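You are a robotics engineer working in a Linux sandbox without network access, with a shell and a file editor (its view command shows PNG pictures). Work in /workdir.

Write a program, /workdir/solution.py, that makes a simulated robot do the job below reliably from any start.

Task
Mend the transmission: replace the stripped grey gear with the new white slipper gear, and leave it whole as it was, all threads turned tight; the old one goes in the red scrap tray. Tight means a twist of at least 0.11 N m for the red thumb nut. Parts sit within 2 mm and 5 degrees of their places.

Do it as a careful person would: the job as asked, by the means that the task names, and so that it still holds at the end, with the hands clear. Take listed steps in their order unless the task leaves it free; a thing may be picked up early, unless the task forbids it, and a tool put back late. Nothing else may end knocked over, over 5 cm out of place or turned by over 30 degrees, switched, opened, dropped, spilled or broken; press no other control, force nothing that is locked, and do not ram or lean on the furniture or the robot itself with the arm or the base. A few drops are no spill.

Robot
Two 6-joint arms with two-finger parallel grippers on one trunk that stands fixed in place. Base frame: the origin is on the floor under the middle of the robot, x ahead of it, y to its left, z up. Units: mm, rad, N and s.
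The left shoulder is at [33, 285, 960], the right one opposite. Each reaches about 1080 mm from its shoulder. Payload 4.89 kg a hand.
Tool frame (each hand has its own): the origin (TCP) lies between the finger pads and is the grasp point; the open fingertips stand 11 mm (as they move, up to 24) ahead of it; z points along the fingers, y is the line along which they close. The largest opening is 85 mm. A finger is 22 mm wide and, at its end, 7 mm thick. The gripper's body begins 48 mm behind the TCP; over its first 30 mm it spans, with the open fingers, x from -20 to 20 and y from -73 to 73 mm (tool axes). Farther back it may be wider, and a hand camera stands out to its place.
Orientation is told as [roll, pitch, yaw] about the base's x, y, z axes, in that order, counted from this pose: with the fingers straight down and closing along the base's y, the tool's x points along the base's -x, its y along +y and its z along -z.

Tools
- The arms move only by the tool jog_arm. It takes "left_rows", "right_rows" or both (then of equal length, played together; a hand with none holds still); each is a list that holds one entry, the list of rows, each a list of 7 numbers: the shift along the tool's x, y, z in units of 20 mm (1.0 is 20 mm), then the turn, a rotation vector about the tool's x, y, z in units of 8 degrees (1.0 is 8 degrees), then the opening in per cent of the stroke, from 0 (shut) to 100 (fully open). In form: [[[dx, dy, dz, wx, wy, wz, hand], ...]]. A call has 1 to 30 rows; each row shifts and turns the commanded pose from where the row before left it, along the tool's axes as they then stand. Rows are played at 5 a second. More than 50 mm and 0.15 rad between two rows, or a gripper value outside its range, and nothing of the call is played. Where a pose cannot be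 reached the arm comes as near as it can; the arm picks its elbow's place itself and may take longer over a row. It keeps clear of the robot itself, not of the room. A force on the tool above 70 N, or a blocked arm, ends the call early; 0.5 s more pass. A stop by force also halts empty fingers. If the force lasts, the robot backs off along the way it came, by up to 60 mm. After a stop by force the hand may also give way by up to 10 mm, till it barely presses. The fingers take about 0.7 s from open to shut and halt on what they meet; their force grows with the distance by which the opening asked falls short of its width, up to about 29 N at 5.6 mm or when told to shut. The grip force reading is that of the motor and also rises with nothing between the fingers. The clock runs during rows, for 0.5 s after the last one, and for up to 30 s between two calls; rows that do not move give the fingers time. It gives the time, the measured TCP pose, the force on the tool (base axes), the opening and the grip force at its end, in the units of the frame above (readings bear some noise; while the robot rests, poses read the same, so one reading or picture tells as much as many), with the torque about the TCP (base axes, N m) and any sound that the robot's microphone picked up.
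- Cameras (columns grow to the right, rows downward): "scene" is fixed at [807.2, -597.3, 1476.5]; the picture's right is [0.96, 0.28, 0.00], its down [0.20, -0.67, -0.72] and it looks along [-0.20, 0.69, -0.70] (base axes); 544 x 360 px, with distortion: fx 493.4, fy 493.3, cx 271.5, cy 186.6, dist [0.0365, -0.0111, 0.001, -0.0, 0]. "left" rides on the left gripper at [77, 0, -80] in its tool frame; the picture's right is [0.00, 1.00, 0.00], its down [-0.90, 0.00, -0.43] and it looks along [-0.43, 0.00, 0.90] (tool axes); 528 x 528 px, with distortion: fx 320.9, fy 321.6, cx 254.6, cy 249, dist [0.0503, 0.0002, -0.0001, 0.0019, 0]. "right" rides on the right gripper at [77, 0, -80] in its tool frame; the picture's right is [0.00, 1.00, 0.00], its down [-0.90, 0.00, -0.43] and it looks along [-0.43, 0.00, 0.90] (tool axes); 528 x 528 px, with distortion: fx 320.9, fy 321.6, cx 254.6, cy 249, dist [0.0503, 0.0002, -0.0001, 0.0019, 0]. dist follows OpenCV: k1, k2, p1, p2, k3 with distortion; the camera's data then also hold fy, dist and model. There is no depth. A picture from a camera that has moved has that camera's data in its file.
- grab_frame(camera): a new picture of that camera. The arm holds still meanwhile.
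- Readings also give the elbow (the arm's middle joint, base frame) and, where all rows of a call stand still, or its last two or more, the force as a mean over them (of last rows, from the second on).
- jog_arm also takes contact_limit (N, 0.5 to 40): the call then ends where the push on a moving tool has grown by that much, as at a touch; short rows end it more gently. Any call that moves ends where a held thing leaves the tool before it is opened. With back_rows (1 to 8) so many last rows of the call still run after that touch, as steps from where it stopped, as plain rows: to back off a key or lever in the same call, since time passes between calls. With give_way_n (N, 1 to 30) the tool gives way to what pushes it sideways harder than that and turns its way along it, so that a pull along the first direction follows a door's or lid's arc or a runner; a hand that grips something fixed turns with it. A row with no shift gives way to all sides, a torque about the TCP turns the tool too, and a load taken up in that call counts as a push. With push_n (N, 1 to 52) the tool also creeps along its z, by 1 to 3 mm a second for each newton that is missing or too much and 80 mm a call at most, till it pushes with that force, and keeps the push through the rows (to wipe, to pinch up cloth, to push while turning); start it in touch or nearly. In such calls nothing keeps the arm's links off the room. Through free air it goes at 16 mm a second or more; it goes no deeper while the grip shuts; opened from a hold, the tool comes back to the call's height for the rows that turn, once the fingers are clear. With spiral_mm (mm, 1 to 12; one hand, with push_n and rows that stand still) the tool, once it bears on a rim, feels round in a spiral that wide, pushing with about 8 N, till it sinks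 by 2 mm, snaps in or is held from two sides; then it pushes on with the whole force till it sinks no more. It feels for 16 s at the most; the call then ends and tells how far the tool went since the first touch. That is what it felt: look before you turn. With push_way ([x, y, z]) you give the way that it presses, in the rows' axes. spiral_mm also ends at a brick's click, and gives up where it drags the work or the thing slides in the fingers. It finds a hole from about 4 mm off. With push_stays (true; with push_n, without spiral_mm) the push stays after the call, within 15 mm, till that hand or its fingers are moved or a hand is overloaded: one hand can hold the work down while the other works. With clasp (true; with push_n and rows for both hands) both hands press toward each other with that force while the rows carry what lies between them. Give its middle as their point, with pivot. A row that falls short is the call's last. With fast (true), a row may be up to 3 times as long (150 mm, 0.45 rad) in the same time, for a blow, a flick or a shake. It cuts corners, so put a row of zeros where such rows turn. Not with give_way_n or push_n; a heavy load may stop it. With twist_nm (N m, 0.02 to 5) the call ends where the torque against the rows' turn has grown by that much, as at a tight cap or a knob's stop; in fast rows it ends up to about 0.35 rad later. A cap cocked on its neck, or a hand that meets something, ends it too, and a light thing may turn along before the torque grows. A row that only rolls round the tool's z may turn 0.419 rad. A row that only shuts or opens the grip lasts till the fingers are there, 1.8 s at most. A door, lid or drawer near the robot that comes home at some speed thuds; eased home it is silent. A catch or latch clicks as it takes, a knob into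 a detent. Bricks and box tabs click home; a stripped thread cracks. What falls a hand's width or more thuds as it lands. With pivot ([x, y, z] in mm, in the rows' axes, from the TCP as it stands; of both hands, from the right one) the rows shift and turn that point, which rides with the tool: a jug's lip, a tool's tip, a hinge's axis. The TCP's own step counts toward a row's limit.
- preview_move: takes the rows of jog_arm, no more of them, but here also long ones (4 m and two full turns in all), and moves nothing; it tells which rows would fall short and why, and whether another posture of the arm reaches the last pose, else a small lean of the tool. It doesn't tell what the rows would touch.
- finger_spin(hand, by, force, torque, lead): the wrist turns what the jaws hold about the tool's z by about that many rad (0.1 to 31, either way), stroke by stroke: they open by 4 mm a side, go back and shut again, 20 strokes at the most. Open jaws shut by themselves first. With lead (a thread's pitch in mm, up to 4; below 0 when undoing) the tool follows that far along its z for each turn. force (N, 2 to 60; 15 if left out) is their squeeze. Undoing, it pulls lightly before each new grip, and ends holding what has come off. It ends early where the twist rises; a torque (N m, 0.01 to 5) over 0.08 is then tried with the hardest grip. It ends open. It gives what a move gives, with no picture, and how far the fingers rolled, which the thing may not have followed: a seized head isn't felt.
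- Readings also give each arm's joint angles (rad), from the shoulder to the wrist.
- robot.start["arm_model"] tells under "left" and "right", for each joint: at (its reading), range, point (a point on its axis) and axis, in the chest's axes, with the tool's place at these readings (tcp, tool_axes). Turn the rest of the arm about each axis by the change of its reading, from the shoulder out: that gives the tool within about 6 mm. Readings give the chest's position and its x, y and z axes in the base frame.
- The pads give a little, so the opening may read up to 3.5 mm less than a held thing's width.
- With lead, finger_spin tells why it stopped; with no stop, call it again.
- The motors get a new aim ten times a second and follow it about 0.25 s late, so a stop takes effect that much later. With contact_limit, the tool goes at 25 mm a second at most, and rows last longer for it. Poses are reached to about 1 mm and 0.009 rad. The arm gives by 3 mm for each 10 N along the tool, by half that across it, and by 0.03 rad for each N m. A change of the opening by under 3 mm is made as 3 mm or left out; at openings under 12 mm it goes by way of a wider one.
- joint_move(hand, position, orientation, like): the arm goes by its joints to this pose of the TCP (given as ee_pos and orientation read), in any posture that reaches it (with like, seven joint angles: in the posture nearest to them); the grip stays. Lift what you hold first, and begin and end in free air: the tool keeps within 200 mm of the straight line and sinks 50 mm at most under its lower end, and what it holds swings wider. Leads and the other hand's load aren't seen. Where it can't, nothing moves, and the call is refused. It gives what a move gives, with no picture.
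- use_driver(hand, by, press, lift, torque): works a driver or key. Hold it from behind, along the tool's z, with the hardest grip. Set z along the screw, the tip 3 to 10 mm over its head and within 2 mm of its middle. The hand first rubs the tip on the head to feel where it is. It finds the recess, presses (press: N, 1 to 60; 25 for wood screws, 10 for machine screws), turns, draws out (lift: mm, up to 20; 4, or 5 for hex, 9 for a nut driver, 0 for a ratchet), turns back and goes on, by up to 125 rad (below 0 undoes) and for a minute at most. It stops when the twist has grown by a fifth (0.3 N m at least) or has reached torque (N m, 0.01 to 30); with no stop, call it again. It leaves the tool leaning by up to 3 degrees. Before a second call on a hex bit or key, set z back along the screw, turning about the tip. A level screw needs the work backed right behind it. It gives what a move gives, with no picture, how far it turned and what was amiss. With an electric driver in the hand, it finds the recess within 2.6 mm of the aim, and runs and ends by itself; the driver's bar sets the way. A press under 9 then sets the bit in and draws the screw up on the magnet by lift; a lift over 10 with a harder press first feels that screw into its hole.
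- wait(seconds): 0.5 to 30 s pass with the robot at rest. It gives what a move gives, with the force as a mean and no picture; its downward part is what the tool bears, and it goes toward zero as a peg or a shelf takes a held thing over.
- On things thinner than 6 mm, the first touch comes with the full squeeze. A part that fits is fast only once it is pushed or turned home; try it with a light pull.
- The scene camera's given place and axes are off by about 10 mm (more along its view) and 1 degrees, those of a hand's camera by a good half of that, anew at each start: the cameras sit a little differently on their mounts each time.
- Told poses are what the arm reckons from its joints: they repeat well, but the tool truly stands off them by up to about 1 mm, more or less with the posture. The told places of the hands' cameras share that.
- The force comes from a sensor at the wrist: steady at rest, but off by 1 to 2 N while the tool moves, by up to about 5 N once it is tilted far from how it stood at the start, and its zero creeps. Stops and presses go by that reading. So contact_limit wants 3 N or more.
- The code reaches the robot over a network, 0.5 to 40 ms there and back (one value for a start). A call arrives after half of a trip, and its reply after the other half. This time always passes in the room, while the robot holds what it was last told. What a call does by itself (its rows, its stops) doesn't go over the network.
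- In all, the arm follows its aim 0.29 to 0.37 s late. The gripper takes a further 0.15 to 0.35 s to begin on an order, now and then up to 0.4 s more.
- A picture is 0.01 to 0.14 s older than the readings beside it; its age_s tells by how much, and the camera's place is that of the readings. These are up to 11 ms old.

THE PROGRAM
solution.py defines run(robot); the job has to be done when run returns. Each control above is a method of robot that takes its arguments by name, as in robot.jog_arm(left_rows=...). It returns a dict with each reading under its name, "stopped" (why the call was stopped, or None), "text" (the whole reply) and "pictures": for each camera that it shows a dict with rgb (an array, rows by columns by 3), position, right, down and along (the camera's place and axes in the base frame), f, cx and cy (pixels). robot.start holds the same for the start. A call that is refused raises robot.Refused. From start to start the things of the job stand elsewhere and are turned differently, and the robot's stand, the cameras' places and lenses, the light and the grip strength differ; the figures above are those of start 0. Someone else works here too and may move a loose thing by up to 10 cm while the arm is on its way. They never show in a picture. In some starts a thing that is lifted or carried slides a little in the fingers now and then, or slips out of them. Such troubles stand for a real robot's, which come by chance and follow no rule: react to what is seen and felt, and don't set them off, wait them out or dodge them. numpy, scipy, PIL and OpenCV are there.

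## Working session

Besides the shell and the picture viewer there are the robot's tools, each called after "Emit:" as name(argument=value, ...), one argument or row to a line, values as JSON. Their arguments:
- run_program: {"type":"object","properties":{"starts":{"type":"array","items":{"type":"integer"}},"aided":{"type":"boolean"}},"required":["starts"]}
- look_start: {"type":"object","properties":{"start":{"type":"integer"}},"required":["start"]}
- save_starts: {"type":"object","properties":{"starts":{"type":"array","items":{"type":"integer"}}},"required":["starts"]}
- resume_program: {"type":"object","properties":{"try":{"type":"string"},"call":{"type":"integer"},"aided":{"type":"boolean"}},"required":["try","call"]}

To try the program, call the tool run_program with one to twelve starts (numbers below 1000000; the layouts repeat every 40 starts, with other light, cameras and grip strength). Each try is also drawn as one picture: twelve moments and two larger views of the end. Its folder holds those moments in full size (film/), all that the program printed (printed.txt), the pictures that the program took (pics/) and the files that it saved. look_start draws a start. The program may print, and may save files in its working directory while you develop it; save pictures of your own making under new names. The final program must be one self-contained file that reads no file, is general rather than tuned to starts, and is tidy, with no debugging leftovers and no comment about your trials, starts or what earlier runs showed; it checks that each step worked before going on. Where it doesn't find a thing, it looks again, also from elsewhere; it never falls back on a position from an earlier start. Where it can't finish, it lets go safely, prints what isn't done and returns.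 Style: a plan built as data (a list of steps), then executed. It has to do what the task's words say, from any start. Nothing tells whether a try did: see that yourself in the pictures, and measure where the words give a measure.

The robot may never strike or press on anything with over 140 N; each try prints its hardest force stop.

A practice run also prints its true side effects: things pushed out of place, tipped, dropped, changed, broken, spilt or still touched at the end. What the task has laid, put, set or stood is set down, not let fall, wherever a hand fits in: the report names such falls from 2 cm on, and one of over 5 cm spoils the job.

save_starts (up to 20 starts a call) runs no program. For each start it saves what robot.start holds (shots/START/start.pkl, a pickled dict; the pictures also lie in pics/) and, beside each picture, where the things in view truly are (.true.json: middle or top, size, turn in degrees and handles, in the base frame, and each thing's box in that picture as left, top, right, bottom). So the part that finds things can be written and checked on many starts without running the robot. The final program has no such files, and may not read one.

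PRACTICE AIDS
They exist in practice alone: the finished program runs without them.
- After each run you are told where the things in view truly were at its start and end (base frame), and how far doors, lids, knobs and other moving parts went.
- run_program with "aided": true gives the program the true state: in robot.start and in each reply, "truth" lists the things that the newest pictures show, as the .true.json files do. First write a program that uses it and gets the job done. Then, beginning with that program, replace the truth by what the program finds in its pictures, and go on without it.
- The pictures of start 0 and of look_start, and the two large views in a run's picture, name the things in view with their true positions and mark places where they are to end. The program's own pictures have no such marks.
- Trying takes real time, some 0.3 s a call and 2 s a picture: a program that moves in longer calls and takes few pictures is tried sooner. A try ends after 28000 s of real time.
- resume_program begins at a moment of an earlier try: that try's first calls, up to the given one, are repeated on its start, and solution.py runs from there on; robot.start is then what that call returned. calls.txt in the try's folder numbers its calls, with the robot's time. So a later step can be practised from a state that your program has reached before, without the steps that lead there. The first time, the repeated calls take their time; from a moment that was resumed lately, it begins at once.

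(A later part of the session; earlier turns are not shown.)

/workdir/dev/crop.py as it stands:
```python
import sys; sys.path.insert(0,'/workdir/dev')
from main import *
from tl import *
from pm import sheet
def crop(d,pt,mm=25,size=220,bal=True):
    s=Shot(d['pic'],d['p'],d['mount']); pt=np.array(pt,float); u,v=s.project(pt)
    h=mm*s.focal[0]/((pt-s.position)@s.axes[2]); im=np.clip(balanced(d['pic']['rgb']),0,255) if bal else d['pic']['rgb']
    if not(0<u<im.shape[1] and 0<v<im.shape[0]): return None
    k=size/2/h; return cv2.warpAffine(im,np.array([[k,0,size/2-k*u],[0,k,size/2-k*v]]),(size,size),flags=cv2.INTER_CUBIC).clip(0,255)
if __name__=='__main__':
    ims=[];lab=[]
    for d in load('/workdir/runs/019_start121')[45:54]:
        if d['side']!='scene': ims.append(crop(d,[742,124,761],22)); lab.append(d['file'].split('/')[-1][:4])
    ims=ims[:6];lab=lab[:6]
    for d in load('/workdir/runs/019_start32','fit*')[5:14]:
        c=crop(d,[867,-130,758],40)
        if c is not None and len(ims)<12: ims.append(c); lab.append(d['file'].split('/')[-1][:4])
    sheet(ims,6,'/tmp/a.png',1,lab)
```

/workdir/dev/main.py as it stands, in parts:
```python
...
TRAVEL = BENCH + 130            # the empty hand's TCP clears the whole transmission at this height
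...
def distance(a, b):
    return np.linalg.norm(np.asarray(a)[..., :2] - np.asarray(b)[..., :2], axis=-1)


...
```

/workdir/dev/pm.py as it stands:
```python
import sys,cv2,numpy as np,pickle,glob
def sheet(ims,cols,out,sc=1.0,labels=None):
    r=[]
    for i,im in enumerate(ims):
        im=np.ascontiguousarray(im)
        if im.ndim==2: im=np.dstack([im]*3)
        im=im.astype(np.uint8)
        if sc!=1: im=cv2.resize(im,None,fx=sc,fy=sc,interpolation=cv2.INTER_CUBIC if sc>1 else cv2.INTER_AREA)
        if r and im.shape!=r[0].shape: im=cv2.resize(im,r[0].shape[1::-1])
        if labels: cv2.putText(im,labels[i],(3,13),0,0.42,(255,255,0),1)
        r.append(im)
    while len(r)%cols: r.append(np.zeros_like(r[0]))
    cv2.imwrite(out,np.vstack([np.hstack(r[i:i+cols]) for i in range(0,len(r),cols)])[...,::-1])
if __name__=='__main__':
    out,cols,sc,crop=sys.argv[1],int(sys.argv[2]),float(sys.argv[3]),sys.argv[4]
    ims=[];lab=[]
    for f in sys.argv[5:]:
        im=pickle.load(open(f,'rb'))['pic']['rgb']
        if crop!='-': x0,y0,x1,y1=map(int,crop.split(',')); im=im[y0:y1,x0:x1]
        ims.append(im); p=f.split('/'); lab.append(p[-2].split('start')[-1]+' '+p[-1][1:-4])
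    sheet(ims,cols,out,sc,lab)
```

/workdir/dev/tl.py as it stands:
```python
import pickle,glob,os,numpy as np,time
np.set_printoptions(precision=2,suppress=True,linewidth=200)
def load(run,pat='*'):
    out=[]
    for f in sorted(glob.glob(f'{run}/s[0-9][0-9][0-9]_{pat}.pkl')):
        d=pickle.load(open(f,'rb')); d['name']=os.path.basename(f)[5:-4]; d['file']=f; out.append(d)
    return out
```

Emit:
run_program(
  starts=[32,121,202,203,204,205,206,207,209,210,211,212],
  aided=true,
)

```text
start 32: the program ran to its end; ended at 52 s after 42 calls; force stops 0; side effects: none; picture: runs/020_start32/film.png
truly, at the start (base frame, mm): white slipper gear middle [867.0, -130.0, 754.0], turned 139.0 degrees; silver pressure plate middle [721.0, 85.0, 807.0], turned -45.0 degrees; green slipper spring middle [721.0, 85.0, 818.0], turned -45.0 degrees; red thumb nut middle [721.0, 85.0, 829.0], turned -45.0 degrees; clear gear cover middle [721.0, 85.0, 815.0], turned -45.0 degrees; stripped grey gear middle [721.0, 85.0, 798.0], turned -45.0 degrees; red scrap tray top [638.0, 35.0, 757.0], turned 36.0 degrees; red scrap tray middle [638.0, 34.0, 764.0], turned 36.0 degrees; sponge middle [841.0, 403.0, 765.0]; charge current dial middle [955.0, 274.0, 806.0], turned to 0.0 degrees (shut -60.0, open 60.0)
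truly, at the end (base frame, mm): white slipper gear middle [867.0, -130.0, 754.0], turned 139.0 degrees; silver pressure plate middle [721.0, 85.0, 807.0], turned -45.0 degrees; green slipper spring middle [721.0, 85.0, 818.0], turned -45.0 degrees; red thumb nut middle [721.0, 85.0, 829.0], turned -45.0 degrees; clear gear cover middle [709.0, 89.0, 829.0], turned -46.0 degrees; stripped grey gear middle [721.0, 85.0, 798.0], turned -45.0 degrees; red scrap tray top [638.0, 35.0, 757.0], turned 36.0 degrees; red scrap tray middle [638.0, 34.0, 764.0], turned 36.0 degrees; green pack plug middle [889.0, 83.0, 753.0], turned 49.0 degrees; gold pack plug middle [928.0, 122.0, 753.0], turned 49.0 degrees; green pack lead middle [926.0, 42.0, 753.0]; gold pack lead middle [965.0, 81.0, 753.0]; charge current dial middle [955.0, 274.0, 806.0], turned to 0.0 degrees (shut -60.0, open 60.0); charger start key middle [987.0, 242.0, 800.0], slid to -0.0 (shut 0.0, open 2.0); green label pack middle [993.0, -25.0, 758.0], turned -45.0 degrees; gold label pack middle [1032.0, 14.0, 758.0], turned -45.0 degrees
truly, parts that move: charge current dial turns from -60 (shut) to 60 (open) degrees: 0 at the start, 0 to 0 on the way, 0 at the end; charger start key slides from 0 (shut) to 2 (open) mm: -0 at the start, -0 to -0 on the way, -0 at the end
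way 15 LANDED cover [-11.   5.  79.] r 12 tilt 28

start 121: the program ran to its end; ended at 196 s after 120 calls; force stops 0; side effects: none; picture: runs/020_start121/film.png
truly, at the start (base frame, mm): white slipper gear middle [867.0, -147.0, 754.0], turned -29.0 degrees; silver pressure plate middle [792.0, 85.0, 807.0], turned -45.0 degrees; green slipper spring middle [792.0, 85.0, 818.0], turned -45.0 degrees; red thumb nut middle [792.0, 85.0, 829.0], turned -45.0 degrees; clear gear cover middle [792.0, 85.0, 815.0], turned -45.0 degrees; stripped grey gear middle [792.0, 85.0, 798.0], turned -45.0 degrees; red scrap tray top [888.0, 113.0, 757.0], turned -131.0 degrees; sponge middle [912.0, 403.0, 765.0]
truly, at the end (base frame, mm): 
truly, parts that move: charge current dial turns from -60 (shut) to 60 (open) degrees: 0 at the start, 0 to 0 on the way, 0 at the end; charger start key slides from 0 (shut) to 2 (open) mm: -0 at the start, -0 to -0 on the way, -0 at the end; load test key slides from 0 (shut) to 2 (open) mm: -0 at the start, -0 to -0 on the way, -0 at the end
way 50 LANDED nut [17. 35. 11.] r 39 tilt 180
way 35 LANDED spring [176. 242.   6.] r 299 tilt 90
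way 4 LANDED plate [ 0.  1. 57.] r 1 tilt 0

start 202: the program ran to its end; ended at 211 s after 135 calls; force stops 0; side effects: slipper gear worn was dropped, not set down; picture: runs/020_start202/film.png
truly, at the start (base frame, mm): white slipper gear middle [788.0, -53.0, 754.0], turned 98.0 degrees; silver pressure plate middle [651.0, 14.0, 807.0], turned -45.0 degrees; green slipper spring middle [651.0, 14.0, 818.0], turned -45.0 degrees; red thumb nut middle [651.0, 14.0, 829.0], turned -45.0 degrees; clear gear cover middle [651.0, 14.0, 815.0], turned -45.0 degrees; stripped grey gear middle [651.0, 14.0, 798.0], turned -45.0 degrees; red scrap tray top [584.0, -89.0, 754.0], turned -161.0 degrees; sponge middle [771.0, 332.0, 765.0]; red scrap tray middle [584.0, -89.0, 761.0], turned -161.0 degrees; charge current dial middle [885.0, 203.0, 806.0], turned to 0.0 degrees (shut -60.0, open 60.0); charger start key middle [916.0, 171.0, 800.0], slid to -0.0 (shut 0.0, open 2.0); pack charger middle [930.0, 194.0, 776.0], turned -45.0 degrees
truly, at the end (base frame, mm): 
truly, parts that move: charge current dial turns from -60 (shut) to 60 (open) degrees: 0 at the start, 0 to 0 on the way, 0 at the end; charger start key slides from 0 (shut) to 2 (open) mm: -0 at the start, -0 to -0 on the way, -0 at the end
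way 4 LANDED nut [-491.   22. -699.] r 491 tilt 180
way 4 LANDED spring [-14. -56.   6.] r 58 tilt 180
way 15 LANDED plate [-74.  56.   9.] r 92 tilt 137
way 35 LANDED old [-81. -32.   4.] r 87 tilt 180

start 203: the program ran to its end; ended at 54 s after 41 calls; force stops 0; side effects: none; picture: runs/020_start203/film.png
truly, at the start (base frame, mm): white slipper gear middle [751.0, -105.0, 754.0], turned 57.0 degrees; silver pressure plate middle [686.0, -21.0, 807.0], turned -45.0 degrees; green slipper spring middle [686.0, -21.0, 818.0], turned -45.0 degrees; red thumb nut middle [686.0, -21.0, 829.0], turned -45.0 degrees; clear gear cover middle [686.0, -21.0, 815.0], turned -45.0 degrees; stripped grey gear middle [686.0, -21.0, 798.0], turned -45.0 degrees; red scrap tray top [613.0, -107.0, 754.0], turned 61.0 degrees; red scrap tray middle [613.0, -107.0, 761.0], turned 61.0 degrees; sponge middle [806.0, 297.0, 765.0]
truly, at the end (base frame, mm): white slipper gear middle [751.0, -105.0, 754.0], turned 57.0 degrees; silver pressure plate middle [686.0, -21.0, 807.0], turned -45.0 degrees; green slipper spring middle [686.0, -21.0, 818.0], turned -45.0 degrees; red thumb nut middle [686.0, -21.0, 829.0], turned -45.0 degrees; clear gear cover middle [699.0, -21.0, 829.0], turned -47.0 degrees; stripped grey gear middle [686.0, -21.0, 798.0], turned -45.0 degrees; red scrap tray top [613.0, -107.0, 754.0], turned 61.0 degrees; red scrap tray middle [613.0, -107.0, 761.0], turned 61.0 degrees; green pack plug middle [854.0, -23.0, 753.0], turned 49.0 degrees; green pack lead middle [891.0, -64.0, 753.0]; gold pack plug middle [892.0, 16.0, 753.0], turned 49.0 degrees; gold pack lead middle [930.0, -25.0, 753.0]; charge current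 dial middle [920.0, 168.0, 806.0], turned to 0.0 degrees (shut -60.0, open 60.0); charger start key middle [952.0, 136.0, 800.0], slid to -0.0 (shut 0.0, open 2.0); gold label pack middle [997.0, -92.0, 758.0], turned -45.0 degrees; pack charger middle [965.0, 159.0, 776.0], turned -45.0 degrees
truly, parts that move: charge current dial turns from -60 (shut) to 60 (open) degrees: 0 at the start, 0 to 0 on the way, 0 at the end; charger start key slides from 0 (shut) to 2 (open) mm: -0 at the start, -0 to -0 on the way, -0 at the end
way 15 LANDED cover [13.  1. 79.] r 13 tilt 28

start 204: the program ran to its end; ended at 54 s after 42 calls; force stops 0; side effects: none; picture: runs/020_start204/film.png
truly, at the start (base frame, mm): white slipper gear middle [761.0, -115.0, 754.0], turned -92.0 degrees; silver pressure plate middle [721.0, 14.0, 807.0], turned -45.0 degrees; green slipper spring middle [721.0, 14.0, 818.0], turned -45.0 degrees; red thumb nut middle [721.0, 14.0, 829.0], turned -45.0 degrees; clear gear cover middle [721.0, 14.0, 815.0], turned -45.0 degrees; stripped grey gear middle [721.0, 14.0, 798.0], turned -45.0 degrees; red scrap tray top [552.0, 71.0, 754.0], turned -45.0 degrees; sponge middle [841.0, 332.0, 765.0]; red scrap tray middle [552.0, 71.0, 761.0], turned -45.0 degrees
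truly, at the end (base frame, mm): white slipper gear middle [761.0, -115.0, 754.0], turned -92.0 degrees; silver pressure plate middle [721.0, 14.0, 807.0], turned -45.0 degrees; green slipper spring middle [721.0, 14.0, 818.0], turned -45.0 degrees; red thumb nut middle [721.0, 14.0, 829.0], turned -45.0 degrees; clear gear cover middle [720.0, 17.0, 817.0], turned -36.0 degrees; stripped grey gear middle [721.0, 14.0, 798.0], turned -45.0 degrees; green pack plug middle [889.0, 13.0, 753.0], turned 49.0 degrees; red scrap tray middle [552.0, 71.0, 761.0], turned -45.0 degrees; gold pack plug middle [928.0, 52.0, 753.0], turned 49.0 degrees; green pack lead middle [926.0, -29.0, 753.0]; gold pack lead middle [965.0, 10.0, 753.0]; charge current dial middle [955.0, 203.0, 806.0], turned to 0.0 degrees (shut -60.0, open 60.0); charger start key middle [987.0, 171.0, 800.0], slid to -0.0 (shut 0.0, open 2.0); green label pack middle [993.0, -95.0, 758.0], turned -45.0 degrees; gold label pack middle [1032.0, -57.0, 758.0], turned -45.0 degrees; pack charger middle [1001.0, 194.0, 776.0], turned -45.0 degrees
truly, parts that move: charge current dial turns from -60 (shut) to 60 (open) degrees: 0 at the start, 0 to 0 on the way, 0 at the end; charger start key slides from 0 (shut) to 2 (open) mm: -0 at the start, -0 to -0 on the way, -0 at the end
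way 4 LANDED cover [-0.  4. 67.] r 4 tilt 5

start 205: the program ran to its end; ended at 162 s after 94 calls; force stops 0; side effects: slipper cover on the floor; picture: runs/020_start205/film.png
truly, at the start (base frame, mm): white slipper gear middle [742.0, -118.0, 754.0], turned -151.0 degrees; silver pressure plate middle [686.0, -21.0, 807.0], turned -45.0 degrees; green slipper spring middle [686.0, -21.0, 818.0], turned -45.0 degrees; red thumb nut middle [686.0, -21.0, 829.0], turned -45.0 degrees; clear gear cover middle [686.0, -21.0, 815.0], turned -45.0 degrees; stripped grey gear middle [686.0, -21.0, 798.0], turned -45.0 degrees; red scrap tray top [665.0, -175.0, 754.0], turned -46.0 degrees; sponge middle [806.0, 297.0, 765.0]; charge current dial middle [920.0, 168.0, 806.0], turned to 0.0 degrees (shut -60.0, open 60.0); charger start key middle [952.0, 136.0, 800.0], slid to -0.0 (shut 0.0, open 2.0); red scrap tray middle [665.0, -175.0, 761.0], turned -46.0 degrees; pack charger middle [965.0, 159.0, 776.0], turned -45.0 degrees; gold pack plug middle [892.0, 17.0, 753.0], turned 49.0 degrees; green pack plug middle [854.0, -22.0, 753.0], turned 49.0 degrees
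truly, at the end (base frame, mm): white slipper gear middle [742.0, -118.0, 754.0], turned -151.0 degrees; silver pressure plate middle [686.0, -21.0, 807.0], turned -45.0 degrees; green slipper spring middle [669.0, -14.0, 810.0], turned -37.0 degrees; clear gear cover middle [-86.0, 703.0, 25.0], turned 126.0 degrees; stripped grey gear middle [686.0, -21.0, 798.0], turned -45.0 degrees; red scrap tray top [665.0, -175.0, 754.0], turned -46.0 degrees; red scrap tray middle [665.0, -175.0, 761.0], turned -46.0 degrees; green pack plug middle [854.0, -22.0, 753.0], turned 49.0 degrees; gold pack plug middle [892.0, 17.0, 753.0], turned 49.0 degrees; green pack lead middle [891.0, -64.0, 753.0]; gold pack lead middle [930.0, -25.0, 753.0]; charge current dial middle [920.0, 168.0, 806.0], turned to 0.0 degrees (shut -60.0, open 60.0); charger start key middle [952.0, 136.0, 800.0], slid to -0.0 (shut 0.0, open 2.0); green label pack middle [958.0, -130.0, 758.0], turned -45.0 degrees; gold label pack middle [997.0, -92.0, 758.0], turned -45.0 degrees; pack charger middle [965.0, 159.0, 776.0], turned -45.0 degrees
truly, parts that move: charge current dial turns from -60 (shut) to 60 (open) degrees: 0 at the start, 0 to 0 on the way, 0 at the end; charger start key slides from 0 (shut) to 2 (open) mm: -0 at the start, -0 to -0 on the way, -0 at the end
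way 35 LANDED cover [-771.  725. -725.] r 1058 tilt 115
way 4 LANDED nut [ 443. -581.   11.] r 731 tilt 90
way 15 LANDED spring [-16.   8.  60.] r 18 tilt 25

start 206: the program ran to its end; ended at 223 s after 148 calls; force stops 0; side effects: none; picture: runs/020_start206/film.png
truly, at the start (base frame, mm): white slipper gear middle [813.0, -174.0, 754.0], turned 35.0 degrees; silver pressure plate middle [651.0, -56.0, 807.0], turned -45.0 degrees; green slipper spring middle [651.0, -56.0, 818.0], turned -45.0 degrees; red thumb nut middle [651.0, -56.0, 829.0], turned -45.0 degrees; clear gear cover middle [651.0, -56.0, 815.0], turned -45.0 degrees; stripped grey gear middle [651.0, -56.0, 798.0], turned -45.0 degrees; red scrap tray top [481.0, 0.0, 754.0], turned -45.0 degrees; red scrap tray middle [481.0, 0.0, 761.0], turned -45.0 degrees; sponge middle [771.0, 262.0, 765.0]
truly, at the end (base frame, mm): white slipper gear middle [813.0, -174.0, 754.0], turned 35.0 degrees; silver pressure plate middle [586.0, 26.0, 755.0], turned -90.0 degrees; green slipper spring middle [585.0, -93.0, 756.0], turned 134.0 degrees; red thumb nut middle [725.0, -15.0, 755.0], turned -121.0 degrees; clear gear cover middle [587.0, -162.0, 775.0], turned -45.0 degrees; stripped grey gear middle [742.0, 23.0, 754.0], turned -18.0 degrees; red scrap tray top [481.0, 0.0, 754.0], turned -45.0 degrees; green pack plug middle [818.0, -58.0, 753.0], turned 49.0 degrees; gold pack plug middle [857.0, -19.0, 753.0], turned 49.0 degrees; charge current dial middle [885.0, 133.0, 806.0], turned to 0.0 degrees (shut -60.0, open 60.0); charger start key middle [916.0, 101.0, 800.0], slid to -0.0 (shut 0.0, open 2.0); green pack lead middle [855.0, -99.0, 753.0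]; gold pack lead middle [894.0, -60.0, 753.0]; pack charger middle [930.0, 124.0, 776.0], turned -45.0 degrees; sponge middle [771.0, 262.0, 765.0]; green label pack middle [923.0, -166.0, 758.0], turned -45.0 degrees
truly, parts that move: charge current dial turns from -60 (shut) to 60 (open) degrees: 0 at the start, 0 to 0 on the way, 0 at the end; charger start key slides from 0 (shut) to 2 (open) mm: -0 at the start, -0 to -0 on the way, -0 at the end
way 8 LANDED nut [71. 38.  5.] r 81 tilt 0
way 8 LANDED spring [-65. -37.   6.] r 74 tilt 90
way 25 LANDED plate [-64.  82.   5.] r 104 tilt 0
way 35 LANDED old [92. 79.  4.] r 122 tilt 180

start 207: the program ran to its end; ended at 56 s after 43 calls; force stops 0; side effects: none; picture: runs/020_start207/film.png
truly, at the start (base frame, mm): white slipper gear middle [767.0, -228.0, 754.0], turned 102.0 degrees; silver pressure plate middle [686.0, -21.0, 807.0], turned -45.0 degrees; red thumb nut middle [686.0, -21.0, 829.0], turned -45.0 degrees; clear gear cover middle [686.0, -21.0, 815.0], turned -45.0 degrees; stripped grey gear middle [686.0, -21.0, 798.0], turned -45.0 degrees; red scrap tray top [516.0, 36.0, 754.0], turned -45.0 degrees; sponge middle [806.0, 297.0, 765.0]; charge current dial middle [920.0, 168.0, 806.0], turned to 0.0 degrees (shut -60.0, open 60.0); charger start key middle [952.0, 136.0, 800.0], slid to -0.0 (shut 0.0, open 2.0); pack charger middle [965.0, 159.0, 776.0], turned -45.0 degrees; red scrap tray middle [516.0, 36.0, 761.0], turned -45.0 degrees; gold pack plug middle [892.0, 17.0, 753.0], turned 49.0 degrees; green pack plug middle [854.0, -22.0, 753.0], turned 49.0 degrees
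truly, at the end (base frame, mm): white slipper gear middle [767.0, -228.0, 754.0], turned 102.0 degrees; silver pressure plate middle [686.0, -21.0, 807.0], turned -45.0 degrees; green slipper spring middle [686.0, -21.0, 818.0], turned -45.0 degrees; red thumb nut middle [686.0, -21.0, 829.0], turned -45.0 degrees; clear gear cover middle [686.0, -21.0, 815.0], turned -45.0 degrees; stripped grey gear middle [686.0, -21.0, 798.0], turned -45.0 degrees; red scrap tray top [516.0, 36.0, 754.0], turned -45.0 degrees; green pack lead middle [891.0, -64.0, 753.0]; green label pack middle [958.0, -130.0, 758.0], turned -45.0 degrees; green pack plug middle [854.0, -22.0, 753.0], turned 49.0 degrees; gold pack lead middle [930.0, -25.0, 753.0]; gold label pack middle [997.0, -92.0, 758.0], turned -45.0 degrees; gold pack plug middle [892.0, 17.0, 753.0], turned 49.0 degrees
truly, parts that move: charge current dial turns from -60 (shut) to 60 (open) degrees: 0 at the start, 0 to 0 on the way, 0 at the end; charger start key slides from 0 (shut) to 2 (open) mm: -0 at the start, -0 to -0 on the way, -0 at the end; load test key slides from 0 (shut) to 2 (open) mm: -0 at the start, -0 to -0 on the way, -0 at the end
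CRASH

start 209: the program ran to its end; ended at 202 s after 132 calls; force stops 0; side effects: none; picture: runs/020_start209/film.png
truly, at the start (base frame, mm): white slipper gear middle [829.0, -129.0, 754.0], turned -168.0 degrees; silver pressure plate middle [686.0, -21.0, 807.0], turned -45.0 degrees; green slipper spring middle [686.0, -21.0, 818.0], turned -45.0 degrees; red thumb nut middle [686.0, -21.0, 829.0], turned -45.0 degrees; clear gear cover middle [686.0, -21.0, 815.0], turned -45.0 degrees; stripped grey gear middle [686.0, -21.0, 798.0], turned -45.0 degrees; red scrap tray top [777.0, 20.0, 757.0], turned -72.0 degrees; sponge middle [806.0, 297.0, 765.0]; red scrap tray middle [777.0, 20.0, 764.0], turned -72.0 degrees; charge current dial middle [920.0, 168.0, 806.0], turned to 0.0 degrees (shut -60.0, open 60.0); charger start key middle [952.0, 136.0, 800.0], slid to -0.0 (shut 0.0, open 2.0); green pack plug middle [854.0, -23.0, 753.0], turned 49.0 degrees; pack charger middle [965.0, 159.0, 776.0], turned -45.0 degrees; gold pack plug middle [892.0, 16.0, 753.0], turned 49.0 degrees; green pack lead middle [891.0, -64.0, 753.0]
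truly, at the end (base frame, mm): white slipper gear middle [829.0, -129.0, 754.0], turned -168.0 degrees; silver pressure plate middle [717.0, -35.0, 802.0], turned -49.0 degrees; green slipper spring middle [674.0, 112.0, 756.0], turned -57.0 degrees; red thumb nut middle [746.0, -51.0, 755.0], turned 151.0 degrees; clear gear cover middle [591.0, 19.0, 775.0], turned -47.0 degrees; stripped grey gear middle [685.0, -21.0, 798.0], turned -45.0 degrees; red scrap tray top [777.0, 20.0, 757.0], turned -72.0 degrees; red scrap tray middle [777.0, 20.0, 764.0], turned -72.0 degrees; green pack plug middle [854.0, -23.0, 753.0], turned 49.0 degrees; green pack lead middle [891.0, -64.0, 753.0]; gold pack plug middle [892.0, 16.0, 753.0], turned 49.0 degrees; gold pack lead middle [930.0, -25.0, 753.0]; green label pack middle [958.0, -131.0, 758.0], turned -45.0 degrees; charge current dial middle [920.0, 168.0, 806.0], turned to 0.0 degrees (shut -60.0, open 60.0); charger start key middle [952.0, 136.0, 800.0], slid to -0.0 (shut 0.0, open 2.0); gold label pack middle [997.0, -92.0, 758.0], turned -45.0 degrees
truly, parts that move: charge current dial turns from -60 (shut) to 60 (open) degrees: 0 at the start, 0 to 0 on the way, 0 at the end; charger start key slides from 0 (shut) to 2 (open) mm: -0 at the start, -0 to -0 on the way, -0 at the end
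way 50 LANDED cover [-94.  41.  25.] r 102 tilt 115
way 15 LANDED nut [ 61. -29.   5.] r 68 tilt 0
way 15 LANDED spring [-11. 134.   6.] r 134 tilt 90
way 25 LANDED plate [ 32. -13.  52.] r 35 tilt 41

start 210: the program ran to its end; ended at 229 s after 145 calls; force stops 0; side effects: slipper gear worn was dropped, not set down; picture: runs/020_start210/film.png
truly, at the start (base frame, mm): white slipper gear middle [627.0, -81.0, 754.0], turned 159.0 degrees; silver pressure plate middle [651.0, 85.0, 807.0], turned -45.0 degrees; green slipper spring middle [651.0, 85.0, 818.0], turned -45.0 degrees; red thumb nut middle [651.0, 85.0, 829.0], turned -45.0 degrees; clear gear cover middle [651.0, 85.0, 815.0], turned -45.0 degrees; stripped grey gear middle [651.0, 85.0, 798.0], turned -45.0 degrees; red scrap tray top [481.0, 142.0, 754.0], turned -45.0 degrees; red scrap tray middle [481.0, 142.0, 761.0], turned -45.0 degrees; green label pack middle [923.0, -24.0, 758.0], turned -45.0 degrees; green pack lead middle [855.0, 42.0, 753.0]; sponge middle [771.0, 403.0, 765.0]; green pack plug middle [818.0, 84.0, 753.0], turned 49.0 degrees
truly, at the end (base frame, mm): white slipper gear middle [627.0, -81.0, 754.0], turned 159.0 degrees; silver pressure plate middle [641.0, -23.0, 755.0], turned -107.0 degrees; green slipper spring middle [680.0, 53.0, 795.0], turned -81.0 degrees; red thumb nut middle [713.0, 36.0, 755.0], turned -2.0 degrees; clear gear cover middle [719.0, 184.0, 775.0], turned -45.0 degrees; stripped grey gear middle [585.0, -1.0, 754.0], turned -22.0 degrees; red scrap tray top [481.0, 142.0, 754.0], turned -45.0 degrees; red scrap tray middle [481.0, 142.0, 761.0], turned -45.0 degrees; green pack lead middle [855.0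, 42.0, 753.0]; green label pack middle [923.0, -24.0, 758.0], turned -45.0 degrees; gold label pack middle [962.0, 15.0, 758.0], turned -45.0 degrees
truly, parts that move: charge current dial turns from -60 (shut) to 60 (open) degrees: 0 at the start, 0 to 0 on the way, 0 at the end; charger start key slides from 0 (shut) to 2 (open) mm: -0 at the start, -0 to -0 on the way, -0 at the end; load test key slides from 0 (shut) to 2 (open) mm: -0 at the start, -0 to -0 on the way, -0 at the end
way 4 LANDED nut [ 64. -48.   5.] r 80 tilt 180
way 50 LANDED spring [ 31. -31.  45.] r 44 tilt 90
way 15 LANDED plate [  -8. -107.    5.] r 107 tilt 0
way 50 LANDED old [-64. -85.   4.] r 107 tilt 180

start 211: the program ran to its end; ended at 224 s after 144 calls; force stops 0; side effects: slipper gear worn was dropped, not set down; picture: runs/020_start211/film.png
truly, at the start (base frame, mm): white slipper gear middle [838.0, -37.0, 754.0], turned 36.0 degrees; silver pressure plate middle [721.0, 14.0, 807.0], turned -45.0 degrees; green slipper spring middle [721.0, 14.0, 818.0], turned -45.0 degrees; red thumb nut middle [721.0, 14.0, 829.0], turned -45.0 degrees; clear gear cover middle [721.0, 14.0, 815.0], turned -45.0 degrees; stripped grey gear middle [721.0, 14.0, 798.0], turned -45.0 degrees; red scrap tray top [552.0, 71.0, 754.0], turned -45.0 degrees; red scrap tray middle [552.0, 71.0, 761.0], turned -45.0 degrees; sponge middle [841.0, 332.0, 765.0]
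truly, at the end (base frame, mm): white slipper gear middle [838.0, -37.0, 754.0], turned 36.0 degrees; silver pressure plate middle [670.0, -52.0, 757.0], turned -27.0 degrees; green slipper spring middle [766.0, 5.0, 795.0], turned 140.0 degrees; red thumb nut middle [680.0, 19.0, 799.0], turned -92.0 degrees; clear gear cover middle [647.0, -92.0, 775.0], turned -44.0 degrees; stripped grey gear middle [661.0, -28.0, 760.0], turned -57.0 degrees; red scrap tray top [552.0, 71.0, 754.0], turned -45.0 degrees; red scrap tray middle [552.0, 71.0, 761.0], turned -45.0 degrees; green pack plug middle [889.0, 13.0, 753.0], turned 49.0 degrees; green pack lead middle [926.0, -29.0, 753.0]; gold pack plug middle [928.0, 52.0, 753.0], turned 49.0 degrees; gold pack lead middle [965.0, 10.0, 753.0]; green label pack middle [993.0, -95.0, 758.0], turned -45.0 degrees; charge current dial middle [955.0, 203.0, 806.0], turned to 0.0 degrees (shut -60.0, open 60.0); charger start key middle [987.0, 171.0, 800.0], slid to -0.0 (shut 0.0, open 2.0); gold label pack middle [1032.0, -57.0, 758.0], turned -45.0 degrees
truly, parts that move: charge current dial turns from -60 (shut) to 60 (open) degrees: 0 at the start, 0 to 0 on the way, 0 at the end; charger start key slides from 0 (shut) to 2 (open) mm: -0 at the start, -0 to -0 on the way, -0 at the end
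way 25 LANDED nut [-41.   5.  49.] r 41 tilt 93
way 4 LANDED spring [45. -9. 45.] r 46 tilt 0
way 15 LANDED plate [-52. -66.   9.] r 83 tilt 142
way 35 LANDED old [-60. -42.  10.] r 73 tilt 167

start 212: the program ran to its end; ended at 226 s after 141 calls; force stops 0; side effects: slipper nut on the floor; slipper gear worn was dropped, not set down; picture: runs/020_start212/film.png
truly, at the start (base frame, mm): white slipper gear middle [750.0, -124.0, 754.0], turned 147.0 degrees; silver pressure plate middle [686.0, -21.0, 807.0], turned -45.0 degrees; green slipper spring middle [686.0, -21.0, 818.0], turned -45.0 degrees; red thumb nut middle [686.0, -21.0, 829.0], turned -45.0 degrees; clear gear cover middle [686.0, -21.0, 815.0], turned -45.0 degrees; stripped grey gear middle [686.0, -21.0, 798.0], turned -45.0 degrees; red scrap tray top [516.0, 35.0, 754.0], turned -45.0 degrees; red scrap tray middle [516.0, 35.0, 761.0], turned -45.0 degrees
truly, at the end (base frame, mm): white slipper gear middle [750.0, -124.0, 754.0], turned 147.0 degrees; silver pressure plate middle [591.0, 31.0, 764.0], turned 152.0 degrees; green slipper spring middle [784.0, 44.0, 756.0], turned -70.0 degrees; red thumb nut middle [326.0, 552.0, 11.0], turned 133.0 degrees; clear gear cover middle [793.0, -66.0, 775.0], turned 117.0 degrees; stripped grey gear middle [655.0, -102.0, 754.0], turned -70.0 degrees; red scrap tray top [516.0, 36.0, 754.0], turned -45.0 degrees; red scrap tray middle [516.0, 36.0, 761.0], turned -45.0 degrees; green label pack middle [958.0, -131.0, 758.0], turned -45.0 degrees; charge current dial middle [920.0, 168.0, 806.0], turned to 0.0 degrees (shut -60.0, open 60.0); charger start key middle [952.0, 136.0, 800.0], slid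 to -0.0 (shut 0.0, open 2.0); pack charger middle [965.0, 159.0, 776.0], turned -45.0 degrees; load test key middle [1048.0, 23.0, 778.0], slid to -0.0 (shut 0.0, open 2.0); sponge middle [806.0, 297.0, 765.0]; pack checker middle [1064.0, 39.0, 765.0], turned -45.0 degrees
truly, parts that move: charge current dial turns from -60 (shut) to 60 (open) degrees: 0 at the start, 0 to 0 on the way, 0 at the end; charger start key slides from 0 (shut) to 2 (open) mm: -0 at the start, -0 to -0 on the way, -0 at the end; load test key slides from 0 (shut) to 2 (open) mm: -0 at the start, -0 to -0 on the way, -0 at the end
way 25 LANDED cover [109. -45.  25.] r 118 tilt 115
way 4 LANDED nut [-356.  571. -739.] r 673 tilt 90
way 8 LANDED spring [100.  65.   6.] r 119 tilt 0
way 15 LANDED plate [-93.  52.  14.] r 106 tilt 90
way 35 LANDED old [-29. -81.   4.] r 86 tilt 0
```

```bash
cd /workdir; grep -A30 CRASH runs/020_start207/log.txt | tail -6; cat > dev/t20.py <<'E'
from crop import *
cases=[]
for run in sorted(glob.glob('/workdir/runs/020*')):
    D=load(run,'*views*'); 
    i=0
    while i<len(D):
        j=i+1
        while j<len(D) and abs(D[j]['p'][2]-TRAVEL)<8: j+=1
        if j-i==4:
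            T=D[j-1]['truth']; P=load(run)[max(0,[d['file'] for d in load(run)].index(D[i]['file'])-1)]['truth']
            k=min((k for k in T if k!='tray'),key=lambda k:distance(T[k][0],D[j-1]['p'])-5*(T[k]!=P.get(k)))
            cases.append(dict(run=run[-3:],key=k,c=np.array(T[k][0]),tilt=T[k][1],views=D[i+1:j],wide=D[i],shaft=np.array(load(run)[0]['truth']['old'][0][:2])))
        i=j
pickle.dump(cases,open('/workdir/dev/cases.pkl','wb'))
ims=[];lab=[]
for c in sorted(cases,key=lambda c:c['key']):
    print(c['run'],c['key'],c['c'],c['tilt'],end=' | ')
    if c['key']=='old' or c['tilt']==0 and c['key']=='spring': continue
    for d in c['views'][:2]:
        ims.append(crop(d,c['c'],48 if c['key']=='cover' else 24,140)); lab.append('%s %s %d'%(c['run'],c['key'],c['tilt']))
sheet(ims,10,'/tmp/a.png',1,lab)
E
cd dev; python3 t20.py
```

```text
    ~~~~~~~~~^^^^^^^^^^
  File "solution.py", line 572, in seek
    raise Setback(f"the {part.name} is not to be seen")
<run_path>.Setback: the white gear is not to be seen

[ 55.5 #43] END real 140 s
203 cover [699. -21. 829.] 28 | 204 cover [720.  17. 817.] 5 | 209 cover [591.  19. 775.] 115 | 212 cover [793. -66. 775.] 115 | t32 cover [709.  89. 829.] 28 | 121 nut [809. 119. 761.] 180 | 206 nut [721. -18. 755.] 0 | 209 nut [746. -51. 755.] 0 | 210 nut [713.  36. 755.] 180 | 211 nut [680.  19. 799.] 93 | 202 old [569. -18. 754.] 180 | 206 old [742.  23. 754.] 180 | 210 old [585.  -1. 754.] 180 | 211 old [661. -28. 760.] 167 | 212 old [ 655. -102.  754.] 0 | 121 plate [792.  85. 807.] 0 | 202 plate [576.  70. 759.] 137 | 206 plate [586.  26. 755.] 0 | 209 plate [717. -35. 802.] 41 | 210 plate [641. -23. 755.] 0 | 211 plate [669. -52. 759.] 142 | 212 plate [591.  31. 764.] 90 | 202 spring [636. -42. 756.] 180 | 205 spring [669.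 -14. 810.] 25 | 206 spring [585. -93. 756.] 90 | 209 spring [674. 112. 756.] 90 | 210 spring [680.  53. 795.] 90 | 211 spring [766.   5. 795.] 0 | 212 spring [784.  44. 756.] 0 | 
```

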